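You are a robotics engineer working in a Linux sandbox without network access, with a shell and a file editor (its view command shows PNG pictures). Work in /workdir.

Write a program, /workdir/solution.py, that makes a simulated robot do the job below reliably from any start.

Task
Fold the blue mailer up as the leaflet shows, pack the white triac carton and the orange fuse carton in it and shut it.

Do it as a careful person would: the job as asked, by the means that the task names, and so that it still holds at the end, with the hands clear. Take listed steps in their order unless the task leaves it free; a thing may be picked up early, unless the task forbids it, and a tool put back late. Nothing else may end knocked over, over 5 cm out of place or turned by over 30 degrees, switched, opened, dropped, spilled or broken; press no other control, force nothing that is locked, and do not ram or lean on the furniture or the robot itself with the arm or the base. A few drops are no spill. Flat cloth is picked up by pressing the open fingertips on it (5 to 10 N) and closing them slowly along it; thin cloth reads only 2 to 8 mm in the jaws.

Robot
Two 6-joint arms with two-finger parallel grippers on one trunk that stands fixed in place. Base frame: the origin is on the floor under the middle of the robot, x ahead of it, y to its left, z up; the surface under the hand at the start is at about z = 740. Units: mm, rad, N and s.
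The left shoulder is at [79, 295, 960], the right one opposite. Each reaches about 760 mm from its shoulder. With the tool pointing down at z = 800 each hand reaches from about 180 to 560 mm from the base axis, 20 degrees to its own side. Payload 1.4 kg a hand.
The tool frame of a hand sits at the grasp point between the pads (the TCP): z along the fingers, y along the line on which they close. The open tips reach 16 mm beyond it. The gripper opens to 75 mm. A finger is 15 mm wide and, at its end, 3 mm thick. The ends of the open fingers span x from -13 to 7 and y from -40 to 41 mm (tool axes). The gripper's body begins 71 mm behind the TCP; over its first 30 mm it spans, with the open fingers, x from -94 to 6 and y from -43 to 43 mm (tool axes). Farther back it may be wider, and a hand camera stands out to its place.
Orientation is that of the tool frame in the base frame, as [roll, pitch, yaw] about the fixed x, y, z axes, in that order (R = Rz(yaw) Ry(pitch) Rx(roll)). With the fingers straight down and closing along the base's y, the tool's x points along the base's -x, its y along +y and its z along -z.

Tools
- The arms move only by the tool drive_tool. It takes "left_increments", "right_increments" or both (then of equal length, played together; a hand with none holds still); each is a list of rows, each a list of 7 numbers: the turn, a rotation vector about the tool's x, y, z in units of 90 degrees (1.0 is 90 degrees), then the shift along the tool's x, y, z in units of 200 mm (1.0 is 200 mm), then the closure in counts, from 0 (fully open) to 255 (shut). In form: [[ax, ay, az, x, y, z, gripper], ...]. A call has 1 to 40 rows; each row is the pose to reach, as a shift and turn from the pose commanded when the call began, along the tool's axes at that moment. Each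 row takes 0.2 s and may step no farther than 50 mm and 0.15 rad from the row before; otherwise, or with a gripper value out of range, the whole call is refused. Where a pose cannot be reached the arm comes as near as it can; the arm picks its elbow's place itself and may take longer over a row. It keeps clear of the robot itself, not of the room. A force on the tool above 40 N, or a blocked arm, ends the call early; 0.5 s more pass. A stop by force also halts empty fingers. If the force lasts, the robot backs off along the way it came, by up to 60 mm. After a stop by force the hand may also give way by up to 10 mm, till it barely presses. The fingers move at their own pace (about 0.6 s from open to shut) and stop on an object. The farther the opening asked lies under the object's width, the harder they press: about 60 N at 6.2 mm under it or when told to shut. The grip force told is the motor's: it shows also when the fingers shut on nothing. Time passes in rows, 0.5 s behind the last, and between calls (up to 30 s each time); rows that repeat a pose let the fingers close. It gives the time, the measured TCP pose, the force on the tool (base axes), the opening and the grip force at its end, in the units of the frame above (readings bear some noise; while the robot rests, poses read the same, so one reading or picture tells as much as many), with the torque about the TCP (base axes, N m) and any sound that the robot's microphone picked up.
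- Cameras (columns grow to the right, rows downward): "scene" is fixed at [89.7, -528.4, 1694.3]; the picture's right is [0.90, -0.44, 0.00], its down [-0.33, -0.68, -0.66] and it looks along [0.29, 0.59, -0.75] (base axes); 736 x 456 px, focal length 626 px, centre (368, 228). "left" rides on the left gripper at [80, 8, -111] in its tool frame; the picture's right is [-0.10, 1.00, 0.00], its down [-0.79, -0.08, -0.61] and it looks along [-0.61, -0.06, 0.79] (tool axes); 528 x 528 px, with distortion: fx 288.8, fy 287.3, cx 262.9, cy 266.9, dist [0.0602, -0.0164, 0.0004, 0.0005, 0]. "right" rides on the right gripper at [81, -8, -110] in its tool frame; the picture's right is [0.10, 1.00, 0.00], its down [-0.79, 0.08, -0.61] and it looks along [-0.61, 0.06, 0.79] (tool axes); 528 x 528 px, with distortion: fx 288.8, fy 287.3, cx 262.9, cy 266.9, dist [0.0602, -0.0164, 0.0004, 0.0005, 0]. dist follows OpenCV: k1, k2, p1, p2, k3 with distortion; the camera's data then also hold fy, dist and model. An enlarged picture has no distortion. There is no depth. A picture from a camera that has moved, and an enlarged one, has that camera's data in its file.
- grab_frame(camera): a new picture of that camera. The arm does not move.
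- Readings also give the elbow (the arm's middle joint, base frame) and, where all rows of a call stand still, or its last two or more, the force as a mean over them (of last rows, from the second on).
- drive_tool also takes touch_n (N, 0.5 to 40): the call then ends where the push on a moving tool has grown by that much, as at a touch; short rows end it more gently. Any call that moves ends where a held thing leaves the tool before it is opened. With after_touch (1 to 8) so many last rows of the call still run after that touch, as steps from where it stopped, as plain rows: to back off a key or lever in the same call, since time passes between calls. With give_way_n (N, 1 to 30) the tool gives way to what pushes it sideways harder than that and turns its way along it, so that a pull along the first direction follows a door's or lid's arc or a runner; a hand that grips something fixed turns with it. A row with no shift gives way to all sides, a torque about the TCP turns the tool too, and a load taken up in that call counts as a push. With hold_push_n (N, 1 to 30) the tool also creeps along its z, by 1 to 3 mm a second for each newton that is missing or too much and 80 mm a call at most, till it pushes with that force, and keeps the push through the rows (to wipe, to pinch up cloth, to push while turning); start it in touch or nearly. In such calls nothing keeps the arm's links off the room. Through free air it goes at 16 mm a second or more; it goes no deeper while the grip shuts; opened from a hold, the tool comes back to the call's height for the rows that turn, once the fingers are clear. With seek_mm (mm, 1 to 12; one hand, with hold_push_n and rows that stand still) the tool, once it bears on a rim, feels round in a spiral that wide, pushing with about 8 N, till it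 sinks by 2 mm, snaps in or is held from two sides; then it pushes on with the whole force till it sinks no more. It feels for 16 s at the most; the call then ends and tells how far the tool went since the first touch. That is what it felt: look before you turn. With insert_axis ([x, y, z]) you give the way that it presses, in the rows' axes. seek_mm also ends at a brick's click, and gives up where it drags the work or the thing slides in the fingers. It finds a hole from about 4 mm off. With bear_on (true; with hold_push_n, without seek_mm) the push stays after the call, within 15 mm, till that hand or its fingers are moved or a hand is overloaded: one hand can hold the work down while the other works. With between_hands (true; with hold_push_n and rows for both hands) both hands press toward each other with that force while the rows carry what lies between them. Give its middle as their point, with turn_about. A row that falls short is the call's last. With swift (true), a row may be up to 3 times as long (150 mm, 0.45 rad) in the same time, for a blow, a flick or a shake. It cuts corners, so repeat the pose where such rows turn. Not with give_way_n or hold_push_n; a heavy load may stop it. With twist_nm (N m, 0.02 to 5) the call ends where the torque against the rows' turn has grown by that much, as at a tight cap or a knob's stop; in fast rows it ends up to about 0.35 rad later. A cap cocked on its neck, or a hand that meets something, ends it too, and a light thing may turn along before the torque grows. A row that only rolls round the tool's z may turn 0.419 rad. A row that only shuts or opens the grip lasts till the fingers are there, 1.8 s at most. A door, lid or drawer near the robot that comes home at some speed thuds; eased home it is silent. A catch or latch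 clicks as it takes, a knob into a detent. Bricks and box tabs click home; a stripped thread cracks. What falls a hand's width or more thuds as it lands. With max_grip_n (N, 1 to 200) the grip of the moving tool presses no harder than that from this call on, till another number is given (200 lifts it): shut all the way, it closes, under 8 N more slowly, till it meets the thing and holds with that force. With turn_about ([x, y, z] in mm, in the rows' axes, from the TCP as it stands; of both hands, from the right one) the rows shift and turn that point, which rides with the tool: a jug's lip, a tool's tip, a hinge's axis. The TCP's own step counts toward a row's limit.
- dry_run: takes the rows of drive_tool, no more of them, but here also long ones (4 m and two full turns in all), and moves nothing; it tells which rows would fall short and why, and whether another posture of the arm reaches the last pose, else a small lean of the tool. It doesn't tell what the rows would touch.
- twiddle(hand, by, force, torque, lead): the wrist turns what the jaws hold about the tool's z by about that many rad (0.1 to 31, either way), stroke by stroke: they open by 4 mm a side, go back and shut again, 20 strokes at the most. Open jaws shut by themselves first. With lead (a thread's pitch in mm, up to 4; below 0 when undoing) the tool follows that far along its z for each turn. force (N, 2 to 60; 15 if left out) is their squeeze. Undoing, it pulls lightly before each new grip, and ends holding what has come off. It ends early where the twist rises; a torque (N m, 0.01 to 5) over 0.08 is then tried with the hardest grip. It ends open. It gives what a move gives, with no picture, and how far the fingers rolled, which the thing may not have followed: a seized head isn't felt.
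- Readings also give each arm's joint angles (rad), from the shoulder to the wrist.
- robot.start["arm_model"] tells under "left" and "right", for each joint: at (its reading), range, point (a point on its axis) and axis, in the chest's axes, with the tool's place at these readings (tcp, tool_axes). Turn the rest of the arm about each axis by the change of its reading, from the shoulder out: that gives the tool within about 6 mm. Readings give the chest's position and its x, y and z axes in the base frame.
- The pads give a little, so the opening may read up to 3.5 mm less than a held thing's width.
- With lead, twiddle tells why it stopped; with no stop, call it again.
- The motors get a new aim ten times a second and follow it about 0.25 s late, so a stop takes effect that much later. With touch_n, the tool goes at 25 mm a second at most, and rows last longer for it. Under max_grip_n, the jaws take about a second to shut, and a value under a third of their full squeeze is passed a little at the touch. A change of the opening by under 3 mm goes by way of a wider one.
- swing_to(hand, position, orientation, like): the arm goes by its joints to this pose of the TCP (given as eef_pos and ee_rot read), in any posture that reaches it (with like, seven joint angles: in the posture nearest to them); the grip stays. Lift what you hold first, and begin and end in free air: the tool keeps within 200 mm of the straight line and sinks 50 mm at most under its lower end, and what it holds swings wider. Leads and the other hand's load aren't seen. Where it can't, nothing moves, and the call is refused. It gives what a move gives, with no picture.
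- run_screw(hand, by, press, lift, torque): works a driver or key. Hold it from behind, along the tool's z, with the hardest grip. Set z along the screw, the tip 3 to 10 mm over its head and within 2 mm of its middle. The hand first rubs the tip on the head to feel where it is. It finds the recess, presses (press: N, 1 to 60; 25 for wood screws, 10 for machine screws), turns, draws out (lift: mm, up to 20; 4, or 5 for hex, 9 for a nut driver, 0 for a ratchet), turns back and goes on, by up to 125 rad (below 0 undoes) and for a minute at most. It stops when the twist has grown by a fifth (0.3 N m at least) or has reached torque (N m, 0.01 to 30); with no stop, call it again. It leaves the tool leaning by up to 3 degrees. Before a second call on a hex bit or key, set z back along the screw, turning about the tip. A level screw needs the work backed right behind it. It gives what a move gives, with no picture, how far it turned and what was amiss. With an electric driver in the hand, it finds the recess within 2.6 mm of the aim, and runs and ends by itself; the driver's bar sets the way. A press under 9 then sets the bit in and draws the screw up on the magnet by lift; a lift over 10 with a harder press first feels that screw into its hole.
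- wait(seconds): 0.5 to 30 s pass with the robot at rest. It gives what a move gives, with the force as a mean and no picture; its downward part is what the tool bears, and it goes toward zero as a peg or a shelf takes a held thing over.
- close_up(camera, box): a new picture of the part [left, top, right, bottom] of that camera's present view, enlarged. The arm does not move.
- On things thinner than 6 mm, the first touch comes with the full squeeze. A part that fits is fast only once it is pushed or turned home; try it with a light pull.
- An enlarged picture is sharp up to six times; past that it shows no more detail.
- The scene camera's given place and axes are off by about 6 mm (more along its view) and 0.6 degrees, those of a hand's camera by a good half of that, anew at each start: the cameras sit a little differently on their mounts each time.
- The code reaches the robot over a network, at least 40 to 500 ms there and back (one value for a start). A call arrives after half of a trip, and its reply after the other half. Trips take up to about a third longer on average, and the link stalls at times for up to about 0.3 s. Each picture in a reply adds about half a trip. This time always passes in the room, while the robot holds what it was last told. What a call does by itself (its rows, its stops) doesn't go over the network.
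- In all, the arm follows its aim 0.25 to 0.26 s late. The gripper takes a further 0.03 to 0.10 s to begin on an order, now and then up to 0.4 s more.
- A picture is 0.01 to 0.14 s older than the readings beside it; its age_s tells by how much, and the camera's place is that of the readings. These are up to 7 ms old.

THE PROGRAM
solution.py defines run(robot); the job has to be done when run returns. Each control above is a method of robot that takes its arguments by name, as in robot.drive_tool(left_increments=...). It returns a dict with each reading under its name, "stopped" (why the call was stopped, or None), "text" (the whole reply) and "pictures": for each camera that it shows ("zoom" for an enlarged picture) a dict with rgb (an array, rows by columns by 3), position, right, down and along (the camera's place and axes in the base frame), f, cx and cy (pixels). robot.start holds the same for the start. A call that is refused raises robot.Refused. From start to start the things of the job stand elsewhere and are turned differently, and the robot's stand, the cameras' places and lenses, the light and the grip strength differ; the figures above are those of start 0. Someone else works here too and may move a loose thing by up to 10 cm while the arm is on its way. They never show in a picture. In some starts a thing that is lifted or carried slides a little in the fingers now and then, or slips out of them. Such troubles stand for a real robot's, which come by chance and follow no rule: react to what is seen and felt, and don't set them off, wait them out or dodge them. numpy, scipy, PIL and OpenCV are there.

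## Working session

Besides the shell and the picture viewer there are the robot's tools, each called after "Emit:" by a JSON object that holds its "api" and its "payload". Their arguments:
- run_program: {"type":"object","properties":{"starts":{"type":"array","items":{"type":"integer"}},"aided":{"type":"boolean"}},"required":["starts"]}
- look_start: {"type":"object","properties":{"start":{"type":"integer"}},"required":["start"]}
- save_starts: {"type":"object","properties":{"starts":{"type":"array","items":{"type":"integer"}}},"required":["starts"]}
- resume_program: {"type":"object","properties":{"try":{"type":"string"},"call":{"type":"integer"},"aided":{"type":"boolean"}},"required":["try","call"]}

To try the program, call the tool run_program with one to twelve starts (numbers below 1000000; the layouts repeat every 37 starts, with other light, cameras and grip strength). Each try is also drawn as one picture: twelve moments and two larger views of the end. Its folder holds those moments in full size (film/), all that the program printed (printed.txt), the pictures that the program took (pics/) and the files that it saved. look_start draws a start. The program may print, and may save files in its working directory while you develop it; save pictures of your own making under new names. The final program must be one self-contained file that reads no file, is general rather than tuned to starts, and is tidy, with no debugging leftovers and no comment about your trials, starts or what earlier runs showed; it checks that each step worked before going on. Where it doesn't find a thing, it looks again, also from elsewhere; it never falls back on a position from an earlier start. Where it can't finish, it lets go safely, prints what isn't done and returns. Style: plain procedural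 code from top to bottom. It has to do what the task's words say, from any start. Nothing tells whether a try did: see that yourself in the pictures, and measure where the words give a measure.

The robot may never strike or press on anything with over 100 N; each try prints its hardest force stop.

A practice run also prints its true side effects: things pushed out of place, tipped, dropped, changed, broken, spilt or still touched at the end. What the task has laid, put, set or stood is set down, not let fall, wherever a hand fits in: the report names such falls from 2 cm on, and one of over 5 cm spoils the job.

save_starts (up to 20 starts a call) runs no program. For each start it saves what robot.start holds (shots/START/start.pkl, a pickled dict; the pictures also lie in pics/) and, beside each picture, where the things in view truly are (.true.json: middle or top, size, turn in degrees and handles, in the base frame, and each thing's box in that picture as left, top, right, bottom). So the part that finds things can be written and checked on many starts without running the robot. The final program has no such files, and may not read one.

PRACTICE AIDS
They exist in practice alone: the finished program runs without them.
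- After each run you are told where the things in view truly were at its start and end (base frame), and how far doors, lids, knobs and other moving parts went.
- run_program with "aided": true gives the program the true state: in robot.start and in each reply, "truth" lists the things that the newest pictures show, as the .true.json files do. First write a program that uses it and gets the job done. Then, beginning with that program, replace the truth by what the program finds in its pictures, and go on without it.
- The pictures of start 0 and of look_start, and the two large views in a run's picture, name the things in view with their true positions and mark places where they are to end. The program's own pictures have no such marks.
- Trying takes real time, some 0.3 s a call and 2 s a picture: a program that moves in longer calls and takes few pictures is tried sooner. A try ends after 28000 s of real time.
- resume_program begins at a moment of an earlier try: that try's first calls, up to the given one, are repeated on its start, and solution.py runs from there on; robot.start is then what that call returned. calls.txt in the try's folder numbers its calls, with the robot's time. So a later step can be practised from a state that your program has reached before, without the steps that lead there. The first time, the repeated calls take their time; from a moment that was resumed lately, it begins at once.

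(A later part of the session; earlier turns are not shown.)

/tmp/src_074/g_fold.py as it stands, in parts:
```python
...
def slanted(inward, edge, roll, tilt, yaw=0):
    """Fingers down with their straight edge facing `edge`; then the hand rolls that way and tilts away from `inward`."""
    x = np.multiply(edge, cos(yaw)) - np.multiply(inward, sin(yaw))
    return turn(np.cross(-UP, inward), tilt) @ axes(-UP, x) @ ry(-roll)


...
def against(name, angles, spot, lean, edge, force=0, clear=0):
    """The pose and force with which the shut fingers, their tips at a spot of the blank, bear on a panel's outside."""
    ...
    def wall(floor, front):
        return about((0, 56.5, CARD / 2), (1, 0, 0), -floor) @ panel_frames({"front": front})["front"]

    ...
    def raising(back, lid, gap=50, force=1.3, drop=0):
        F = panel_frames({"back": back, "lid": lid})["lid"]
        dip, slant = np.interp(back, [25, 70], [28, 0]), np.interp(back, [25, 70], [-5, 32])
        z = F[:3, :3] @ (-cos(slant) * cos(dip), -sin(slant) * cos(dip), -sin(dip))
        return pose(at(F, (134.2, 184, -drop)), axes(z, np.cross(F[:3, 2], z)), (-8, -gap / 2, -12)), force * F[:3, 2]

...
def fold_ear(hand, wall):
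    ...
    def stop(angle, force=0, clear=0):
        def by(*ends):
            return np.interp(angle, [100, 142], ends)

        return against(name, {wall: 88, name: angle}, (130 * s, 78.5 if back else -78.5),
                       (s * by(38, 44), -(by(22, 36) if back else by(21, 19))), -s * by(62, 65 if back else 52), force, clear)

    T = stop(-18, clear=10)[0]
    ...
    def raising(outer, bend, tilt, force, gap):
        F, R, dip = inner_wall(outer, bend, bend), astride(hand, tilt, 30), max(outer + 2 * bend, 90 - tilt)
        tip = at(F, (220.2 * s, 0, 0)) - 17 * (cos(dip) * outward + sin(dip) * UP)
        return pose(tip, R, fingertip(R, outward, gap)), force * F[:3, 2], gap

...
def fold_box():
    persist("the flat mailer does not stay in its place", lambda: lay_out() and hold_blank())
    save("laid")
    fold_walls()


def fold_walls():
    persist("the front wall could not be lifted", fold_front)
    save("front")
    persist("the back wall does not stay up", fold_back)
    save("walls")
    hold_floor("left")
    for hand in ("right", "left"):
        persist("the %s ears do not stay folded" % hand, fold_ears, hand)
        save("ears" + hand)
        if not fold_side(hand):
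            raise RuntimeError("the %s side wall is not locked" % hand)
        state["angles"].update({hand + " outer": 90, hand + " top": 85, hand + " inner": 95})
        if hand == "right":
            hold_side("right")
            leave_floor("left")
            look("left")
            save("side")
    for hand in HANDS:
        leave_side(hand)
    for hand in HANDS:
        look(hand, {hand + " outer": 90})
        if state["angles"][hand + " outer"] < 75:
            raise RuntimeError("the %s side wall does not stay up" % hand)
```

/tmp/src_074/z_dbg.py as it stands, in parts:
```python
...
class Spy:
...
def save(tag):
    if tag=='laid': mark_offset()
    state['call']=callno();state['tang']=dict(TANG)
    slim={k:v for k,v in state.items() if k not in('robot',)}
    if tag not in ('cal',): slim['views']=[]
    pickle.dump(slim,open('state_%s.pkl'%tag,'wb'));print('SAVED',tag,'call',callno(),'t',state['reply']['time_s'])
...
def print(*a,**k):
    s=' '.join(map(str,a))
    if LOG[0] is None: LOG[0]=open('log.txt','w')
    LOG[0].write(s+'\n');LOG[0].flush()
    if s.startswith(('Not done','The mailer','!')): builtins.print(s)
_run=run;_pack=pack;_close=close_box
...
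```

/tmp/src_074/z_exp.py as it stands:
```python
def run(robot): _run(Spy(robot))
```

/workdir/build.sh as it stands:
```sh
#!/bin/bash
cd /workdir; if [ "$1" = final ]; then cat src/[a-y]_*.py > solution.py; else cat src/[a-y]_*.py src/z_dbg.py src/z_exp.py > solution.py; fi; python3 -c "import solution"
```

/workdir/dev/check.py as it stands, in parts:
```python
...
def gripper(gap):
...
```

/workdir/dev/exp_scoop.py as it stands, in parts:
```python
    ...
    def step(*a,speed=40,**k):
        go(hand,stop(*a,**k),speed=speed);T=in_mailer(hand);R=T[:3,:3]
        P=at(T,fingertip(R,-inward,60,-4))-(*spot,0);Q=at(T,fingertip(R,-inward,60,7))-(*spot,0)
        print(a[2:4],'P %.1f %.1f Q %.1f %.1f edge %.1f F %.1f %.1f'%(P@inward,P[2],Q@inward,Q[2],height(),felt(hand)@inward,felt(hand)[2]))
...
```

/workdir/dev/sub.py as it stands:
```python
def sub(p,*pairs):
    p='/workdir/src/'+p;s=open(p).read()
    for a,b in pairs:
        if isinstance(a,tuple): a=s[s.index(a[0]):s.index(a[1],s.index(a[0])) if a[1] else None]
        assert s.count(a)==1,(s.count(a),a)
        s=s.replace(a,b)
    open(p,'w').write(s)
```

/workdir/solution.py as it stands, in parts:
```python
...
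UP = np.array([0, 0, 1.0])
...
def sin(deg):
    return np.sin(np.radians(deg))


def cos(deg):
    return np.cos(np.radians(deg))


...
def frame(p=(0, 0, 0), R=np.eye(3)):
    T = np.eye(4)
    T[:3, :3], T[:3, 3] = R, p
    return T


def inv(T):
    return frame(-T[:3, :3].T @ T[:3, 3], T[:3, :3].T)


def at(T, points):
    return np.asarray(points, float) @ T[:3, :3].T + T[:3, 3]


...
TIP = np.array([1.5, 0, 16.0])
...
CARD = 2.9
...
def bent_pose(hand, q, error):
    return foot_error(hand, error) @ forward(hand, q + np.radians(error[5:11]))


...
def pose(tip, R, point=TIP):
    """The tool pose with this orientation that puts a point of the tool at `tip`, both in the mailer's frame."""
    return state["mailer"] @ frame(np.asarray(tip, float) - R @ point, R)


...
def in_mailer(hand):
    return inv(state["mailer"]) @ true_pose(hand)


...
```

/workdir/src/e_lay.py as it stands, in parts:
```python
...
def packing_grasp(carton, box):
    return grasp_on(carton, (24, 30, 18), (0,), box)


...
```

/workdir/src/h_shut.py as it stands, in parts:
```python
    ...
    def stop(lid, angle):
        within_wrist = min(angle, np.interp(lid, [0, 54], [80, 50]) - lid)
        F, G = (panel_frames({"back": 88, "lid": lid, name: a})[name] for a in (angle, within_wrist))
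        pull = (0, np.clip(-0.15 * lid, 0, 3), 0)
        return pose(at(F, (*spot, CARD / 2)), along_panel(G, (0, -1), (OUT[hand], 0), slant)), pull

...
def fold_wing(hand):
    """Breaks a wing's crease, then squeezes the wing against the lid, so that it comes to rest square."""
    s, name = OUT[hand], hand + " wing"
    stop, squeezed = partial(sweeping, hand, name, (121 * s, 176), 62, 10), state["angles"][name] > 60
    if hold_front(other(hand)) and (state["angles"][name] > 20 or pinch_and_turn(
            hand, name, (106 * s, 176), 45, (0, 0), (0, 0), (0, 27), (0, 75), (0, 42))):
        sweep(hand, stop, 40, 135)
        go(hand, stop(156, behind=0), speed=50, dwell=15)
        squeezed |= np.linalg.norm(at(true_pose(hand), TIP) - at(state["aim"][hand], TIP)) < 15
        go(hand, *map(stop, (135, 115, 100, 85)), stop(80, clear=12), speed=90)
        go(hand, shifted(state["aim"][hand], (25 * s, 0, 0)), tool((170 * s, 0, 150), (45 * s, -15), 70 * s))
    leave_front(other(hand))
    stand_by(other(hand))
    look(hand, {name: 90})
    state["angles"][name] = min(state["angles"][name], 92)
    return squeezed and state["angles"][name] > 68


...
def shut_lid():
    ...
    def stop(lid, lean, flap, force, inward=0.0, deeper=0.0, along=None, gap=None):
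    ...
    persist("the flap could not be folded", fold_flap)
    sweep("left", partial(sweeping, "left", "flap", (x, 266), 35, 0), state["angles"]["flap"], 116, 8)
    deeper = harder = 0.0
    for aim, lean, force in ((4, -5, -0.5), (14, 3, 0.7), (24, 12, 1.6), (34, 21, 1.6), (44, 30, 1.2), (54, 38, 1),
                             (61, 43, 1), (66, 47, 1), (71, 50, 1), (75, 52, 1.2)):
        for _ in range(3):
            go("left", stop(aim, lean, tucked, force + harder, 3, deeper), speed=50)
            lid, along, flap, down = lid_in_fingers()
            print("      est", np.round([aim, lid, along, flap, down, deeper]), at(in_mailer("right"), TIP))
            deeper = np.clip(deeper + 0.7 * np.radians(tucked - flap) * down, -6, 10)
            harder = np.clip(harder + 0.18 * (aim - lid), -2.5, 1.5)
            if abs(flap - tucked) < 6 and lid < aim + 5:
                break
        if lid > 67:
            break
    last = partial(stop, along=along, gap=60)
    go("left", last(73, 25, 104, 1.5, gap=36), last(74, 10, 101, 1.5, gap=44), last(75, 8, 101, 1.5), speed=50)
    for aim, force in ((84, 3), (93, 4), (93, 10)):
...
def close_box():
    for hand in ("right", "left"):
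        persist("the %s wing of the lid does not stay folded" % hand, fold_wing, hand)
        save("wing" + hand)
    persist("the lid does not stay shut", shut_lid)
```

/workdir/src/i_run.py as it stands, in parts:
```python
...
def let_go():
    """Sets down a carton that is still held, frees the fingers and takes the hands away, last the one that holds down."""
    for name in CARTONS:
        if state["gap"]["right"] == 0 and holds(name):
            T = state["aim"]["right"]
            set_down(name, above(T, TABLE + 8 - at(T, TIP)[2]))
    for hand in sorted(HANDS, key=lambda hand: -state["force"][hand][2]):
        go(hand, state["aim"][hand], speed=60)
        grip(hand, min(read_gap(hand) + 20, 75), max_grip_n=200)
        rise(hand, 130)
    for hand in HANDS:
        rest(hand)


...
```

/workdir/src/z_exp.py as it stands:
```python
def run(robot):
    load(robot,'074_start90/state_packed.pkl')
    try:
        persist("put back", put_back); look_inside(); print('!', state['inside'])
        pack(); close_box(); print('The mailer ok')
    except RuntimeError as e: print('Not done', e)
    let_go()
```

```bash
cd /workdir; python3 - <<'E'
exec(open('dev/sub.py').read())
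sub('g_fold.py',
('''    save("laid")
    fold_walls()


def fold_walls():
''',''),
('''    save("front")
''',''),('''    save("walls")
''',''),('''        save("ears" + hand)
''',''),('''            save("side")
''',''))
sub('h_shut.py',
('''            print("      est", np.round([aim, lid, along, flap, down, deeper]), at(in_mailer("right"), TIP))
''',''),('''        save("wing" + hand)
''',''))
s=open('src/z_dbg.py').read()
s+='''_persist=persist;_lif=lid_in_fingers;_fold_side=fold_side
TAGS={'<lambda>':'laid','fold_front':'front','fold_back':'walls','fold_ears':'ears','fold_wing':'wing'}
def persist(c,step,*a):
    _persist(c,step,*a)
    if step.__name__ in TAGS: save(TAGS[step.__name__]+''.join(a))
def lid_in_fingers():
    v=_lif();print("      est",np.round(v),at(in_mailer("right"),TIP));return v
'''
open('src/z_dbg.py','w').write(s)
open('src/z_exp.py','w').write('def run(robot): _run(Spy(robot))\n')
E
./build.sh final; wc solution.py; python3 - <<'E'
import re,ast
s=open('/workdir/solution.py').read()
t=ast.parse(s)
names=[n.name for n in t.body if isinstance(n,ast.FunctionDef)]+[x.id for n in t.body if isinstance(n,ast.Assign) for x in ast.walk(n.targets[0]) if isinstance(x,ast.Name)]
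for n in names:
    c=len(re.findall(r'\b%s\b'%n,s))
    if c<2: print('unused',n)
import collections
print([n for n,c in collections.Counter(names).items() if c>1])
for i,l in enumerate(s.split('\n'),1):
    if len(l)>120: print(i,len(l),l.strip()[:150])
for f in ast.walk(t):
    if isinstance(f,ast.FunctionDef):
        used={x.id for x in ast.walk(f) if isinstance(x,ast.Name) and isinstance(x.ctx,ast.Load)}
        st={x.id for x in ast.walk(f) if isinstance(x,ast.Name) and isinstance(x.ctx,ast.Store)}|{a.arg for a in f.args.args}
        u=st-used-{'_'}
        if u: print(f.name,u)
E
python3 -m pyflakes solution.py; python3 -m pycodestyle --max-line-length=120 solution.py | head
```

```text
 2021 12132 93020 solution.py
unused run
[]
505 121 """A picture from a hand's camera, with the camera's true pose and a smoothed copy that is NaN behind the gripper."""
644 125 D = inv(bent_pose(hand, view["joints"], errors[hand]) @ mounts[hand]) @ places[view["place"]] @ inv(view["seen"])
839 123 """The pose of a carton from its x, y and heading, then its height and two tilts if it has come to lie on something."""
1100 124 return all(packing_grasp(place @ frame(off), goal) is not None for off in 12 * np.r_[np.eye(3)[:2], -np.eye(3)[:2]])
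1358 121 """Fingers down with their straight edge facing `edge`; then the hand rolls that way and tilts away from `inward`."""
1428 121 go(hand, stop(-12, 0, -2, 5, (0, -2)), stop(-5, 0, -2, 5, (1.5, -2)), stop(0, 0, -2, 5, (pushing, -2)), speed=20)
1471 124 return pose(at(wall(floor, front), (x, -89.6, CARD / 2)), slanted(inward, edge, 48, 90 - floor - front)), -down * UP
1533 129 return against("back", {"back": back}, (-20, 107), (-20, 22), -85, 0, clear)[0], -force * np.array([0, sin(25), cos(25)])
1571 126 (s * by(38, 44), -(by(22, 36) if back else by(21, 19))), -s * by(62, 65 if back else 52), force, clear)
1644 127 raising(45, 5, 32, 1.2, 40), raising(60, 4, 22, 1, 30), raising(75, 4, 12, 1, 30), raising(88, 4, 8, 1.5, 30), speed=70)
1998 122 """Sets down a carton that is still held, frees the fingers and takes the hands away, last the one that holds down."""
python3.13: No module named pyflakes
python3.13: No module named pycodestyle
```

```bash
cd /workdir; python3 - <<'E'
exec(open('dev/sub.py').read())
sub('c_vis.py',
('''"""A picture from a hand's camera, with the camera's true pose and a smoothed copy that is NaN behind the gripper."""''',
 '''"""A picture from a hand's camera, with its true pose and a smoothed copy that is NaN behind the gripper."""'''),
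('''            D = inv(bent_pose(hand, view["joints"], errors[hand]) @ mounts[hand]) @ places[view["place"]] @ inv(view["seen"])
''','''            camera = bent_pose(hand, view["joints"], errors[hand]) @ mounts[hand]
            D = inv(camera) @ places[view["place"]] @ inv(view["seen"])
'''))
sub('d_table.py',
('''"""The pose of a carton from its x, y and heading, then its height and two tilts if it has come to lie on something."""''',
 '''"""The pose of a carton from its x, y and heading, then its height and two tilts if it lies on something."""'''))
sub('e_lay.py',
('''        return all(packing_grasp(place @ frame(off), goal) is not None for off in 12 * np.r_[np.eye(3)[:2], -np.eye(3)[:2]])
''','''        nearby = (place @ frame((x, y, 0)) for x, y in ((12, 0), (0, 12), (-12, 0), (0, -12)))
        return all(packing_grasp(carton, goal) is not None for carton in nearby)
'''))
sub('g_fold.py',
('''"""Fingers down with their straight edge facing `edge`; then the hand rolls that way and tilts away from `inward`."""''',
 '''"""Fingers down with their straight edge facing `edge`; the hand rolls that way and tilts away from `inward`."""'''),
('''stop(-5, 0, -2, 5, (1.5, -2)), stop(0, 0, -2, 5, (pushing, -2)), speed=20)''',
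 '''stop(-5, 0, -2, 5, (1.5, -2)), stop(0, 0, -2, 5, (pushing, -2)),
           speed=20)'''),
('''        return pose(at(wall(floor, front), (x, -89.6, CARD / 2)), slanted(inward, edge, 48, 90 - floor - front)), -down * UP
''','''        R = slanted(inward, edge, 48, 90 - floor - front)
        return pose(at(wall(floor, front), (x, -89.6, CARD / 2)), R), -down * UP
'''),
('''        return against("back", {"back": back}, (-20, 107), (-20, 22), -85, 0, clear)[0], -force * np.array([0, sin(25), cos(25)])
''','''        T = against("back", {"back": back}, (-20, 107), (-20, 22), -85, 0, clear)[0]
        return T, -force * np.array([0, sin(25), cos(25)])
'''),
('''        return against(name, {wall: 88, name: angle}, (130 * s, 78.5 if back else -78.5),
                       (s * by(38, 44), -(by(22, 36) if back else by(21, 19))), -s * by(62, 65 if back else 52), force, clear)
''','''        lean, edge = (s * by(38, 44), -(by(22, 36) if back else by(21, 19))), -s * by(62, 65 if back else 52)
        return against(name, {wall: 88, name: angle}, (130 * s, 78.5 if back else -78.5), lean, edge, force, clear)
'''),
('''raising(75, 4, 12, 1, 30), raising(88, 4, 8, 1.5, 30), speed=70)''','''raising(75, 4, 12, 1, 30),
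       raising(88, 4, 8, 1.5, 30), speed=70)'''))
sub('h_shut.py',
('''    """Breaks a wing's crease, then squeezes the wing against the lid, so that it comes to rest square."""
''','''    """Breaks a wing's crease, then squeezes the wing against the lid, so that it comes to rest square. A squeeze in
    which the fingers are held up is done once more."""
'''))
sub('i_run.py',
('''"""Sets down a carton that is still held, frees the fingers and takes the hands away, last the one that holds down."""''',
 '''"""Sets down a carton that is still held, frees the fingers and takes the hands away, the one that presses last."""'''))
E
./build.sh final; awk 'length>120{print FILENAME": "FNR}' solution.py; ./build.sh
```

```text
(no output)
```

Emit:
{"api": "run_program", "payload": {"starts": [20,21,22,23,24,25,90,91,92,111,112,113], "aided": true}}

```text
start 20: the program ran to its end; ended at 1022 s after 476 calls; force stops 0; side effects: none; picture: runs/078_start20/film.png
truly, at the start (base frame, mm): blue mailer middle [405.0, 0.0, 741.0], turned -66.0 degrees; white triac carton middle [368.0, -268.0, 749.0], turned -142.0 degrees; blue mailer inside top [409.0, 2.0, 743.0], turned -66.0 degrees; orange fuse carton middle [639.0, -202.0, 749.0], turned -119.0 degrees; blue mailer right front ear middle [373.0, -139.0, 741.0], turned to -0.0 degrees (shut 90.0, open 0.0); scorched processor middle [335.0, -375.0, 757.0], turned -90.0 degrees; chip stand middle [335.0, -375.0, 747.0], turned -90.0 degrees; blue mailer right inner wall middle [482.0, -175.0, 741.0], turned to 0.0 degrees (shut 90.0, open 0.0); blue mailer right wall top middle [468.0, -145.0, 741.0], turned to 0.0 degrees (shut 90.0, open 0.0); blue mailer right outer wall middle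 [455.0, -114.0, 741.0], turned to -0.0 degrees (shut 90.0, open 0.0); blue mailer front wall middle [326.0, -35.0, 741.0], turned to 0.0 degrees (shut 90.0, open 0.0); red thumb nut middle [503.0, -420.0, 790.0], turned -90.0 degrees; blue mailer right back ear middle [530.0, -71.0, 741.0], turned to 0.0 degrees (shut 90.0, open 0.0); finned cooler middle [503.0, -470.0, 780.0], turned -90.0 degrees; blue mailer left inner wall middle [329.0, 175.0, 741.0], turned to 0.0 degrees (shut 90.0, open 0.0); mainboard middle [495.0, -470.0, 760.0], turned -90.0 degrees
truly, at the end (base frame, mm): white triac carton middle [396.0, 138.0, 752.0], turned -174.0 degrees; scorched processor middle [335.0, -375.0, 757.0], turned -90.0 degrees; chip stand middle [335.0, -375.0, 747.0], turned -90.0 degrees; scrap tray middle [335.0, -555.0, 751.0], turned -90.0 degrees; red thumb nut middle [503.0, -420.0, 790.0], turned -90.0 degrees; finned cooler middle [503.0, -470.0, 780.0], turned -90.0 degrees; red thumb nut middle [503.0, -520.0, 790.0], turned -90.0 degrees; processor middle [503.0, -470.0, 764.0], turned -90.0 degrees; blue mailer left wall top middle [386.0, 193.0, 803.0], turned to 80.6 degrees (shut 90.0, open 0.0); mainboard middle [495.0, -470.0, 760.0], turned -90.0 degrees; blue mailer left front ear middle [353.0, 189.0, 772.0], turned to 89.5 degrees (shut 90.0, open 0.0); blue mailer left outer wall middle [385.0, 196.0, 772.0], turned to 89.6 degrees (shut 90.0, open 0.0); blue mailer left inner wall middle [386.0, 189.0, 774.0], turned to 98.6 degrees (shut 90.0, open 0.0); blue mailer left lid wing middle [387.0, 184.0, 778.0], turned to 91.9 degrees (shut 90.0, open 0.0); blue mailer lid middle [396.0, 103.0, 800.0], turned to 91.1 degrees (shut 90.0,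 open 0.0); blue mailer front wall middle [338.0, 97.0, 772.0], turned to 87.4 degrees (shut 90.0, open 0.0)
truly, parts that move: blue mailer right front ear turns from 90 (shut) to 0 (open) degrees: -0 at the start, -19.1 to 154.4 on the way, 89.5 at the end; blue mailer right inner wall turns from 90 (shut) to 0 (open) degrees: 0 at the start, -0.1 to 110.7 on the way, 92.6 at the end; blue mailer right wall top turns from 90 (shut) to 0 (open) degrees: 0 at the start, -0.1 to 99.2 on the way, 87.1 at the end; blue mailer right outer wall turns from 90 (shut) to 0 (open) degrees: -0 at the start, -0 to 90.4 on the way, 89.6 at the end; blue mailer front wall turns from 90 (shut) to 0 (open) degrees: 0 at the start, 0 to 146 on the way, 87.4 at the end; blue mailer right back ear turns from 90 (shut) to 0 (open) degrees: 0 at the start, -27.8 to 153.5 on the way, 89.5 at the end; blue mailer left inner wall turns from 90 (shut) to 0 (open) degrees: 0 at the start, 0 to 110.6 on the way, 98.6 at the end; blue mailer left wall top turns from 90 (shut) to 0 (open) degrees: 0 at the start, 0 to 98.5 on the way, 80.6 at the end
The mailer is folded, packed and shut.

start 21: the program ran to its end; ended at 1025 s after 536 calls; force stops 0; side effects: none; picture: runs/078_start21/film.png
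truly, at the start (base frame, mm): blue mailer middle [359.0, 259.0, 741.0], turned -104.0 degrees; white triac carton middle [452.0, -123.0, 749.0], turned 123.0 degrees; blue mailer inside top [362.0, 258.0, 743.0], turned -104.0 degrees; orange fuse carton middle [575.0, -76.0, 749.0], turned -18.0 degrees; blue mailer front wall middle [275.0, 280.0, 741.0], turned to 0.0 degrees (shut 90.0, open 0.0); scrap tray middle [335.0, -355.0, 751.0], turned -90.0 degrees; blue mailer right front ear middle [247.0, 169.0, 741.0], turned to -0.0 degrees (shut 90.0, open 0.0); cartridge fuse middle [369.0, -530.0, 751.0], turned -90.0 degrees; blue mailer right outer wall middle [328.0, 139.0, 741.0], turned to -0.0 degrees (shut 90.0, open 0.0); blue mailer left front ear middle [304.0, 392.0, 741.0], turned to -0.0 degrees (shut 90.0, open 0.0); fuse rest middle [390.0, -530.0, 745.0], turned -90.0 degrees; blue mailer left outer wall middle [389.0, 379.0, 741.0], turned to -0.0 degrees (shut 90.0, open 0.0); blue mailer back wall middle [443.0, 238.0, 741.0], turned to -0.0 degrees (shut 90.0, open 0.0); cartridge fuse middle [413.0, -530.0, 751.0], turned -90.0 degrees; blue mailer right wall top middle [320.0, 106.0, 741.0], turned to 0.0 degrees (shut 90.0, open 0.0); red thumb nut middle [503.0, -320.0, 790.0], turned -90.0 degrees
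truly, at the end (base frame, mm): blue mailer middle [353.0, 138.0, 741.0], turned -84.0 degrees; scrap tray middle [335.0, -355.0, 751.0], turned -90.0 degrees; cartridge fuse middle [369.0, -530.0, 751.0], turned -90.0 degrees; blue mailer left wall top middle [343.0, 228.0, 803.0], turned to 80.7 degrees (shut 90.0, open 0.0); fuse rest middle [390.0, -530.0, 745.0], turned -90.0 degrees; blue mailer left front ear middle [311.0, 225.0, 772.0], turned to 89.5 degrees (shut 90.0, open 0.0); cartridge fuse middle [413.0, -530.0, 751.0], turned -90.0 degrees; blue mailer left outer wall middle [343.0, 231.0, 772.0], turned to 89.6 degrees (shut 90.0, open 0.0); blue mailer left inner wall middle [344.0, 224.0, 774.0], turned to 98.6 degrees (shut 90.0, open 0.0); blue mailer left lid wing middle [345.0, 219.0, 778.0], turned to 91.2 degrees (shut 90.0, open 0.0); ring choke middle [365.0, -600.0, 746.0], turned -90.0 degrees; red thumb nut middle [503.0, -320.0, 790.0], turned -90.0 degrees; scorched processor middle [335.0, -175.0, 757.0], turned -90.0 degrees; ring choke middle [425.0, -600.0, 746.0], turned -90.0 degrees; chip stand middle [335.0, -175.0, 747.0], turned -90.0 degrees; triac module middle [365.0, -665.0, 757.0], turned -90.0 degrees
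truly, parts that move: blue mailer front wall turns from 90 (shut) to 0 (open) degrees: 0 at the start, -0.1 to 146.5 on the way, 87.1 at the end; blue mailer right front ear turns from 90 (shut) to 0 (open) degrees: -0 at the start, -23.9 to 149.1 on the way, 89.5 at the end; blue mailer right outer wall turns from 90 (shut) to 0 (open) degrees: -0 at the start, -0 to 90.4 on the way, 89.5 at the end; blue mailer left front ear turns from 90 (shut) to 0 (open) degrees: -0 at the start, -27.9 to 155.3 on the way, 89.5 at the end; blue mailer left outer wall turns from 90 (shut) to 0 (open) degrees: -0 at the start, -0 to 90.4 on the way, 89.6 at the end; blue mailer back wall turns from 90 (shut) to 0 (open) degrees: -0 at the start, -0 to 147.2 on the way, 91.3 at the end; blue mailer right wall top turns from 90 (shut) to 0 (open) degrees: 0 at the start, 0 to 98.3 on the way, 88.4 at the end; blue mailer right back ear turns from 90 (shut) to 0 (open) degrees: 0 at the start, -26.7 to 149.1 on the way, 89.5 at the end
The mailer is folded, packed and shut.

start 22: the program ran to its end; ended at 960 s after 460 calls; force stops 0; side effects: none; picture: runs/078_start22/film.png
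truly, at the start (base frame, mm): blue mailer middle [456.0, 249.0, 741.0], turned -73.0 degrees; white triac carton middle [669.0, -34.0, 749.0], turned 180.0 degrees; blue mailer inside top [460.0, 250.0, 743.0], turned -73.0 degrees; orange fuse carton middle [547.0, -135.0, 749.0], turned -7.0 degrees; cartridge fuse middle [469.0, -530.0, 751.0], turned -90.0 degrees; scrap tray middle [435.0, -355.0, 751.0], turned -90.0 degrees; fuse rest middle [490.0, -530.0, 745.0], turned -90.0 degrees; cartridge fuse middle [513.0, -530.0, 751.0], turned -90.0 degrees; ring choke middle [465.0, -600.0, 746.0], turned -90.0 degrees; blue mailer front wall middle [373.0, 223.0, 741.0], turned to 0.0 degrees (shut 90.0, open 0.0); blue mailer left front ear middle [340.0, 333.0, 741.0], turned to -0.0 degrees (shut 90.0, open 0.0); ring choke middle [525.0, -600.0, 746.0], turned -90.0 degrees; triac module middle [465.0, -665.0, 757.0], turned -90.0 degrees; red thumb nut middle [603.0, -320.0, 790.0], turned -90.0 degrees; blue mailer left outer wall middle [419.0, 367.0, 741.0], turned to -0.0 degrees (shut 90.0, open 0.0); blue mailer right front ear middle [408.0, 114.0, 741.0], turned to -0.0 degrees (shut 90.0, open 0.0)
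truly, at the end (base frame, mm): scrap tray middle [435.0, -355.0, 751.0], turned -90.0 degrees; blue mailer left wall top middle [407.0, 208.0, 803.0], turned to 81.7 degrees (shut 90.0, open 0.0); blue mailer left front ear middle [374.0, 207.0, 772.0], turned to 89.5 degrees (shut 90.0, open 0.0); cartridge fuse middle [469.0, -530.0, 751.0], turned -90.0 degrees; blue mailer left outer wall middle [407.0, 212.0, 772.0], turned to 89.6 degrees (shut 90.0, open 0.0); blue mailer left inner wall middle [407.0, 205.0, 773.0], turned to 97.6 degrees (shut 90.0, open 0.0); blue mailer left lid wing middle [408.0, 200.0, 778.0], turned to 89.6 degrees (shut 90.0, open 0.0); fuse rest middle [490.0, -530.0, 745.0], turned -90.0 degrees; ring choke middle [465.0, -600.0, 746.0], turned -90.0 degrees; scorched processor middle [435.0, -175.0, 757.0], turned -90.0 degrees; chip stand middle [435.0, -175.0, 747.0], turned -90.0 degrees; blue mailer front wall middle [352.0, 116.0, 772.0], turned to 87.2 degrees (shut 90.0, open 0.0); blue mailer tuck flap middle [356.0, 116.0, 771.0], turned to 88.5 degrees (shut 90.0, open 0.0); triac module middle [465.0, -665.0, 757.0], turned -90.0 degrees; blue mailer lid middle [410.0, 118.0, 800.0], turned to 91.1 degrees (shut 90.0, open 0.0); ring choke middle [525.0, -600.0, 746.0], turned -90.0 degrees
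truly, parts that move: blue mailer front wall turns from 90 (shut) to 0 (open) degrees: 0 at the start, -0.3 to 146.1 on the way, 87.2 at the end; blue mailer left front ear turns from 90 (shut) to 0 (open) degrees: -0 at the start, -27.2 to 150.8 on the way, 89.5 at the end; blue mailer left outer wall turns from 90 (shut) to 0 (open) degrees: -0 at the start, -0 to 90.4 on the way, 89.6 at the end; blue mailer right front ear turns from 90 (shut) to 0 (open) degrees: -0 at the start, -19 to 153.3 on the way, 89.5 at the end; blue mailer left wall top turns from 90 (shut) to 0 (open) degrees: 0 at the start, 0 to 98.7 on the way, 81.7 at the end; blue mailer left inner wall turns from 90 (shut) to 0 (open) degrees: 0 at the start, 0 to 109.5 on the way, 97.6 at the end; blue mailer right outer wall turns from 90 (shut) to 0 (open) degrees: -0 at the start, -0 to 90.4 on the way, 89.6 at the end; blue mailer right wall top turns from 90 (shut) to 0 (open) degrees: 0 at the start, -0.1 to 98.9 on the way, 82.1 at the end
The mailer is folded, packed and shut.

start 23: the program ran to its end; ended at 1006 s after 487 calls; force stops 0; side effects: none; picture: runs/078_start23/film.png
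truly, at the start (base frame, mm): blue mailer middle [401.0, 98.0, 741.0], turned -114.0 degrees; white triac carton middle [414.0, -181.0, 749.0], turned -67.0 degrees; blue mailer inside top [404.0, 96.0, 743.0], turned -114.0 degrees; orange fuse carton middle [540.0, -190.0, 749.0], turned -76.0 degrees; scorched processor middle [335.0, -275.0, 757.0], turned -90.0 degrees; blue mailer front wall middle [321.0, 133.0, 741.0], turned to 0.0 degrees (shut 90.0, open 0.0); chip stand middle [335.0, -275.0, 747.0], turned -90.0 degrees; blue mailer right inner wall middle [322.0, -76.0, 741.0], turned to 0.0 degrees (shut 90.0, open 0.0); blue mailer left front ear middle [369.0, 238.0, 741.0], turned to -0.0 degrees (shut 90.0, open 0.0); blue mailer right front ear middle [275.0, 28.0, 741.0], turned to -0.0 degrees (shut 90.0, open 0.0); red thumb nut middle [503.0, -320.0, 790.0], turned -90.0 degrees; blue mailer right wall top middle [336.0, -46.0, 741.0], turned to 0.0 degrees (shut 90.0, open 0.0); blue mailer left outer wall middle [451.0, 211.0, 741.0], turned to -0.0 degrees (shut 90.0, open 0.0); blue mailer right back ear middle [432.0, -42.0, 741.0], turned to 0.0 degrees (shut 90.0, open 0.0); blue mailer right outer wall middle [350.0, -15.0, 741.0], turned to -0.0 degrees (shut 90.0, open 0.0); blue mailer left wall top middle [465.0, 242.0, 741.0], turned to 0.0 degrees (shut 90.0, open 0.0)
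truly, at the end (base frame, mm): white triac carton middle [390.0, 154.0, 752.0], turned 2.0 degrees; scrap tray middle [335.0, -455.0, 751.0], turned -90.0 degrees; scorched processor middle [335.0, -275.0, 757.0], turned -90.0 degrees; chip stand middle [335.0, -275.0, 747.0], turned -90.0 degrees; red thumb nut middle [503.0, -420.0, 790.0], turned -90.0 degrees; blue mailer left wall top middle [387.0, 210.0, 803.0], turned to 81.0 degrees (shut 90.0, open 0.0); blue mailer left front ear middle [354.0, 209.0, 772.0], turned to 89.5 degrees (shut 90.0, open 0.0); finned cooler middle [503.0, -370.0, 780.0], turned -90.0 degrees; blue mailer left outer wall middle [387.0, 213.0, 772.0], turned to 89.6 degrees (shut 90.0, open 0.0); blue mailer left inner wall middle [387.0, 206.0, 774.0], turned to 98.2 degrees (shut 90.0, open 0.0); red thumb nut middle [503.0, -320.0, 790.0], turned -90.0 degrees; blue mailer left lid wing middle [388.0, 202.0, 778.0], turned to 89.3 degrees (shut 90.0, open 0.0); cartridge fuse middle [369.0, -630.0, 751.0], turned -90.0 degrees; processor middle [503.0, -370.0, 764.0], turned -90.0 degrees; mainboard middle [495.0, -370.0, 760.0], turned -90.0 degrees; fuse rest middle [390.0, -630.0, 745.0], turned -90.0 degrees
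truly, parts that move: blue mailer front wall turns from 90 (shut) to 0 (open) degrees: 0 at the start, 0 to 145.8 on the way, 87 at the end; blue mailer right inner wall turns from 90 (shut) to 0 (open) degrees: 0 at the start, 0 to 109.8 on the way, 97.4 at the end; blue mailer left front ear turns from 90 (shut) to 0 (open) degrees: -0 at the start, -26.2 to 148.6 on the way, 89.5 at the end; blue mailer right front ear turns from 90 (shut) to 0 (open) degrees: -0 at the start, -18.9 to 152.8 on the way, 89.5 at the end; blue mailer right wall top turns from 90 (shut) to 0 (open) degrees: 0 at the start, 0 to 98.5 on the way, 81.8 at the end; blue mailer left outer wall turns from 90 (shut) to 0 (open) degrees: -0 at the start, -0 to 90.4 on the way, 89.6 at the end; blue mailer right back ear turns from 90 (shut) to 0 (open) degrees: 0 at the start, -26.8 to 149.7 on the way, 89.5 at the end; blue mailer right outer wall turns from 90 (shut) to 0 (open) degrees: -0 at the start, -0 to 90.4 on the way, 89.6 at the end
The mailer is folded, packed and shut.

start 24: the program ran to its end; ended at 985 s after 492 calls; force stops 1, the hardest at 40 N; side effects: none; picture: runs/078_start24/film.png
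truly, at the start (base frame, mm): blue mailer middle [363.0, -5.0, 741.0], turned -88.0 degrees; white triac carton middle [522.0, -157.0, 749.0], turned -38.0 degrees; blue mailer inside top [367.0, -4.0, 743.0], turned -88.0 degrees; orange fuse carton middle [267.0, -244.0, 749.0], turned -150.0 degrees; scorched processor middle [285.0, -325.0, 757.0], turned -90.0 degrees; blue mailer right inner wall middle [370.0, -196.0, 741.0], turned to 0.0 degrees (shut 90.0, open 0.0); blue mailer right wall top middle [368.0, -162.0, 741.0], turned to 0.0 degrees (shut 90.0, open 0.0); chip stand middle [285.0, -325.0, 747.0], turned -90.0 degrees; red thumb nut middle [453.0, -370.0, 790.0], turned -90.0 degrees; blue mailer right outer wall middle [367.0, -128.0, 741.0], turned to -0.0 degrees (shut 90.0, open 0.0); blue mailer right front ear middle [281.0, -122.0, 741.0], turned to -0.0 degrees (shut 90.0, open 0.0); blue mailer right back ear middle [453.0, -117.0, 741.0], turned to 0.0 degrees (shut 90.0, open 0.0); finned cooler middle [453.0, -420.0, 780.0], turned -90.0 degrees; blue mailer left inner wall middle [357.0, 187.0, 741.0], turned to 0.0 degrees (shut 90.0, open 0.0); red thumb nut middle [453.0, -470.0, 790.0], turned -90.0 degrees; mainboard middle [445.0, -420.0, 760.0], turned -90.0 degrees
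truly, at the end (base frame, mm): scorched processor middle [285.0, -325.0, 757.0], turned -90.0 degrees; scrap tray middle [285.0, -505.0, 751.0], turned -90.0 degrees; chip stand middle [285.0, -325.0, 747.0], turned -90.0 degrees; red thumb nut middle [453.0, -470.0, 790.0], turned -90.0 degrees; red thumb nut middle [453.0, -370.0, 790.0], turned -90.0 degrees; finned cooler middle [453.0, -420.0, 780.0], turned -90.0 degrees; processor middle [453.0, -420.0, 764.0], turned -90.0 degrees; mainboard middle [445.0, -420.0, 760.0], turned -90.0 degrees; blue mailer left wall top middle [364.0, 216.0, 803.0], turned to 80.9 degrees (shut 90.0, open 0.0); blue mailer left front ear middle [331.0, 215.0, 772.0], turned to 89.5 degrees (shut 90.0, open 0.0); blue mailer left outer wall middle [363.0, 219.0, 772.0], turned to 89.6 degrees (shut 90.0, open 0.0); blue mailer left inner wall middle [364.0, 212.0, 774.0], turned to 98.3 degrees (shut 90.0, open 0.0); blue mailer left lid wing middle [364.0, 208.0, 778.0], turned to 89.9 degrees (shut 90.0, open 0.0); cartridge fuse middle [319.0, -680.0, 751.0], turned -90.0 degrees; fuse rest middle [340.0, -680.0, 745.0], turned -90.0 degrees; cartridge fuse middle [363.0, -680.0, 751.0], turned -90.0 degrees
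truly, parts that move: blue mailer right inner wall turns from 90 (shut) to 0 (open) degrees: 0 at the start, -0.1 to 111.4 on the way, 97 at the end; blue mailer right wall top turns from 90 (shut) to 0 (open) degrees: 0 at the start, -0.1 to 99 on the way, 82.2 at the end; blue mailer right outer wall turns from 90 (shut) to 0 (open) degrees: -0 at the start, -0 to 90.4 on the way, 89.6 at the end; blue mailer right front ear turns from 90 (shut) to 0 (open) degrees: -0 at the start, -18.5 to 152.3 on the way, 89.5 at the end; blue mailer right back ear turns from 90 (shut) to 0 (open) degrees: 0 at the start, -27.8 to 152.8 on the way, 89.5 at the end; blue mailer left inner wall turns from 90 (shut) to 0 (open) degrees: 0 at the start, 0 to 110 on the way, 98.3 at the end; blue mailer left back ear turns from 90 (shut) to 0 (open) degrees: 0 at the start, -27.8 to 154.7 on the way, 89.5 at the end; blue mailer left outer wall turns from 90 (shut) to 0 (open) degrees: -0 at the start, -0.6 to 90.4 on the way, 89.6 at the end
The mailer is folded, packed and shut.

start 25: the program ran to its end; ended at 978 s after 508 calls; force stops 0; side effects: none; picture: runs/078_start25/film.png
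truly, at the start (base frame, mm): blue mailer middle [458.0, 80.0, 741.0], turned -110.0 degrees; white triac carton middle [678.0, -139.0, 749.0], turned 163.0 degrees; blue mailer inside top [462.0, 79.0, 743.0], turned -110.0 degrees; orange fuse carton middle [720.0, -274.0, 749.0], turned 93.0 degrees; blue mailer front wall middle [377.0, 109.0, 741.0], turned to 0.0 degrees (shut 90.0, open 0.0); blue mailer right front ear middle [339.0, 0.0, 741.0], turned to -0.0 degrees (shut 90.0, open 0.0); scrap tray middle [435.0, -505.0, 751.0], turned -90.0 degrees; blue mailer right outer wall middle [417.0, -37.0, 741.0], turned to -0.0 degrees (shut 90.0, open 0.0); blue mailer left front ear middle [416.0, 217.0, 741.0], turned to -0.0 degrees (shut 90.0, open 0.0); blue mailer right wall top middle [406.0, -69.0, 741.0], turned to 0.0 degrees (shut 90.0, open 0.0); blue mailer right inner wall middle [394.0, -100.0, 741.0], turned to 0.0 degrees (shut 90.0, open 0.0); cartridge fuse middle [469.0, -680.0, 751.0], turned -90.0 degrees; blue mailer left outer wall middle [500.0, 197.0, 741.0], turned to -0.0 degrees (shut 90.0, open 0.0); blue mailer back wall middle [541.0, 51.0, 741.0], turned to -0.0 degrees (shut 90.0, open 0.0); fuse rest middle [490.0, -680.0, 745.0], turned -90.0 degrees; blue mailer right back ear middle [501.0, -57.0, 741.0], turned to 0.0 degrees (shut 90.0, open 0.0)
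truly, at the end (base frame, mm): white triac carton middle [398.0, 165.0, 752.0], turned -169.0 degrees; scorched processor middle [435.0, -325.0, 757.0], turned -90.0 degrees; scrap tray middle [435.0, -505.0, 751.0], turned -90.0 degrees; chip stand middle [435.0, -325.0, 747.0], turned -90.0 degrees; blue mailer left wall top middle [384.0, 219.0, 803.0], turned to 80.1 degrees (shut 90.0, open 0.0); blue mailer left front ear middle [352.0, 212.0, 772.0], turned to 89.5 degrees (shut 90.0, open 0.0); blue mailer left outer wall middle [384.0, 222.0, 772.0], turned to 89.6 degrees (shut 90.0, open 0.0); blue mailer left inner wall middle [385.0, 215.0, 774.0], turned to 99.1 degrees (shut 90.0, open 0.0); blue mailer left lid wing middle [386.0, 211.0, 778.0], turned to 89.0 degrees (shut 90.0, open 0.0); blue mailer lid middle [402.0, 130.0, 800.0], turned to 91.1 degrees (shut 90.0, open 0.0); blue mailer front wall middle [345.0, 119.0, 772.0], turned to 87.5 degrees (shut 90.0, open 0.0); blue mailer tuck flap middle [349.0, 120.0, 771.0], turned to 88.5 degrees (shut 90.0, open 0.0); red thumb nut middle [603.0, -370.0, 790.0], turned -90.0 degrees; finned cooler middle [603.0, -420.0, 780.0], turned -90.0 degrees; cartridge fuse middle [469.0, -680.0, 751.0], turned -90.0 degrees; blue mailer back wall middle [456.0, 141.0, 772.0], turned to 91.3 degrees (shut 90.0, open 0.0)
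truly, parts that move: blue mailer front wall turns from 90 (shut) to 0 (open) degrees: 0 at the start, -1.3 to 146.4 on the way, 87.5 at the end; blue mailer right front ear turns from 90 (shut) to 0 (open) degrees: -0 at the start, -20.9 to 151.6 on the way, 89.5 at the end; blue mailer right outer wall turns from 90 (shut) to 0 (open) degrees: -0 at the start, -0 to 90.4 on the way, 89.6 at the end; blue mailer left front ear turns from 90 (shut) to 0 (open) degrees: -0 at the start, -27.9 to 152.3 on the way, 89.5 at the end; blue mailer right wall top turns from 90 (shut) to 0 (open) degrees: 0 at the start, -0.1 to 98.6 on the way, 94.5 at the end; blue mailer right inner wall turns from 90 (shut) to 0 (open) degrees: 0 at the start, -0.1 to 109.6 on the way, 85.8 at the end; blue mailer left outer wall turns from 90 (shut) to 0 (open) degrees: -0 at the start, -0 to 90.4 on the way, 89.6 at the end; blue mailer back wall turns from 90 (shut) to 0 (open) degrees: -0 at the start, -0 to 148.1 on the way, 91.3 at the end
The mailer is folded, packed and shut.

start 90: the program ran to its end; ended at 1129 s after 530 calls; force stops 1, the hardest at 40 N; side effects: none; picture: runs/078_start90/film.png
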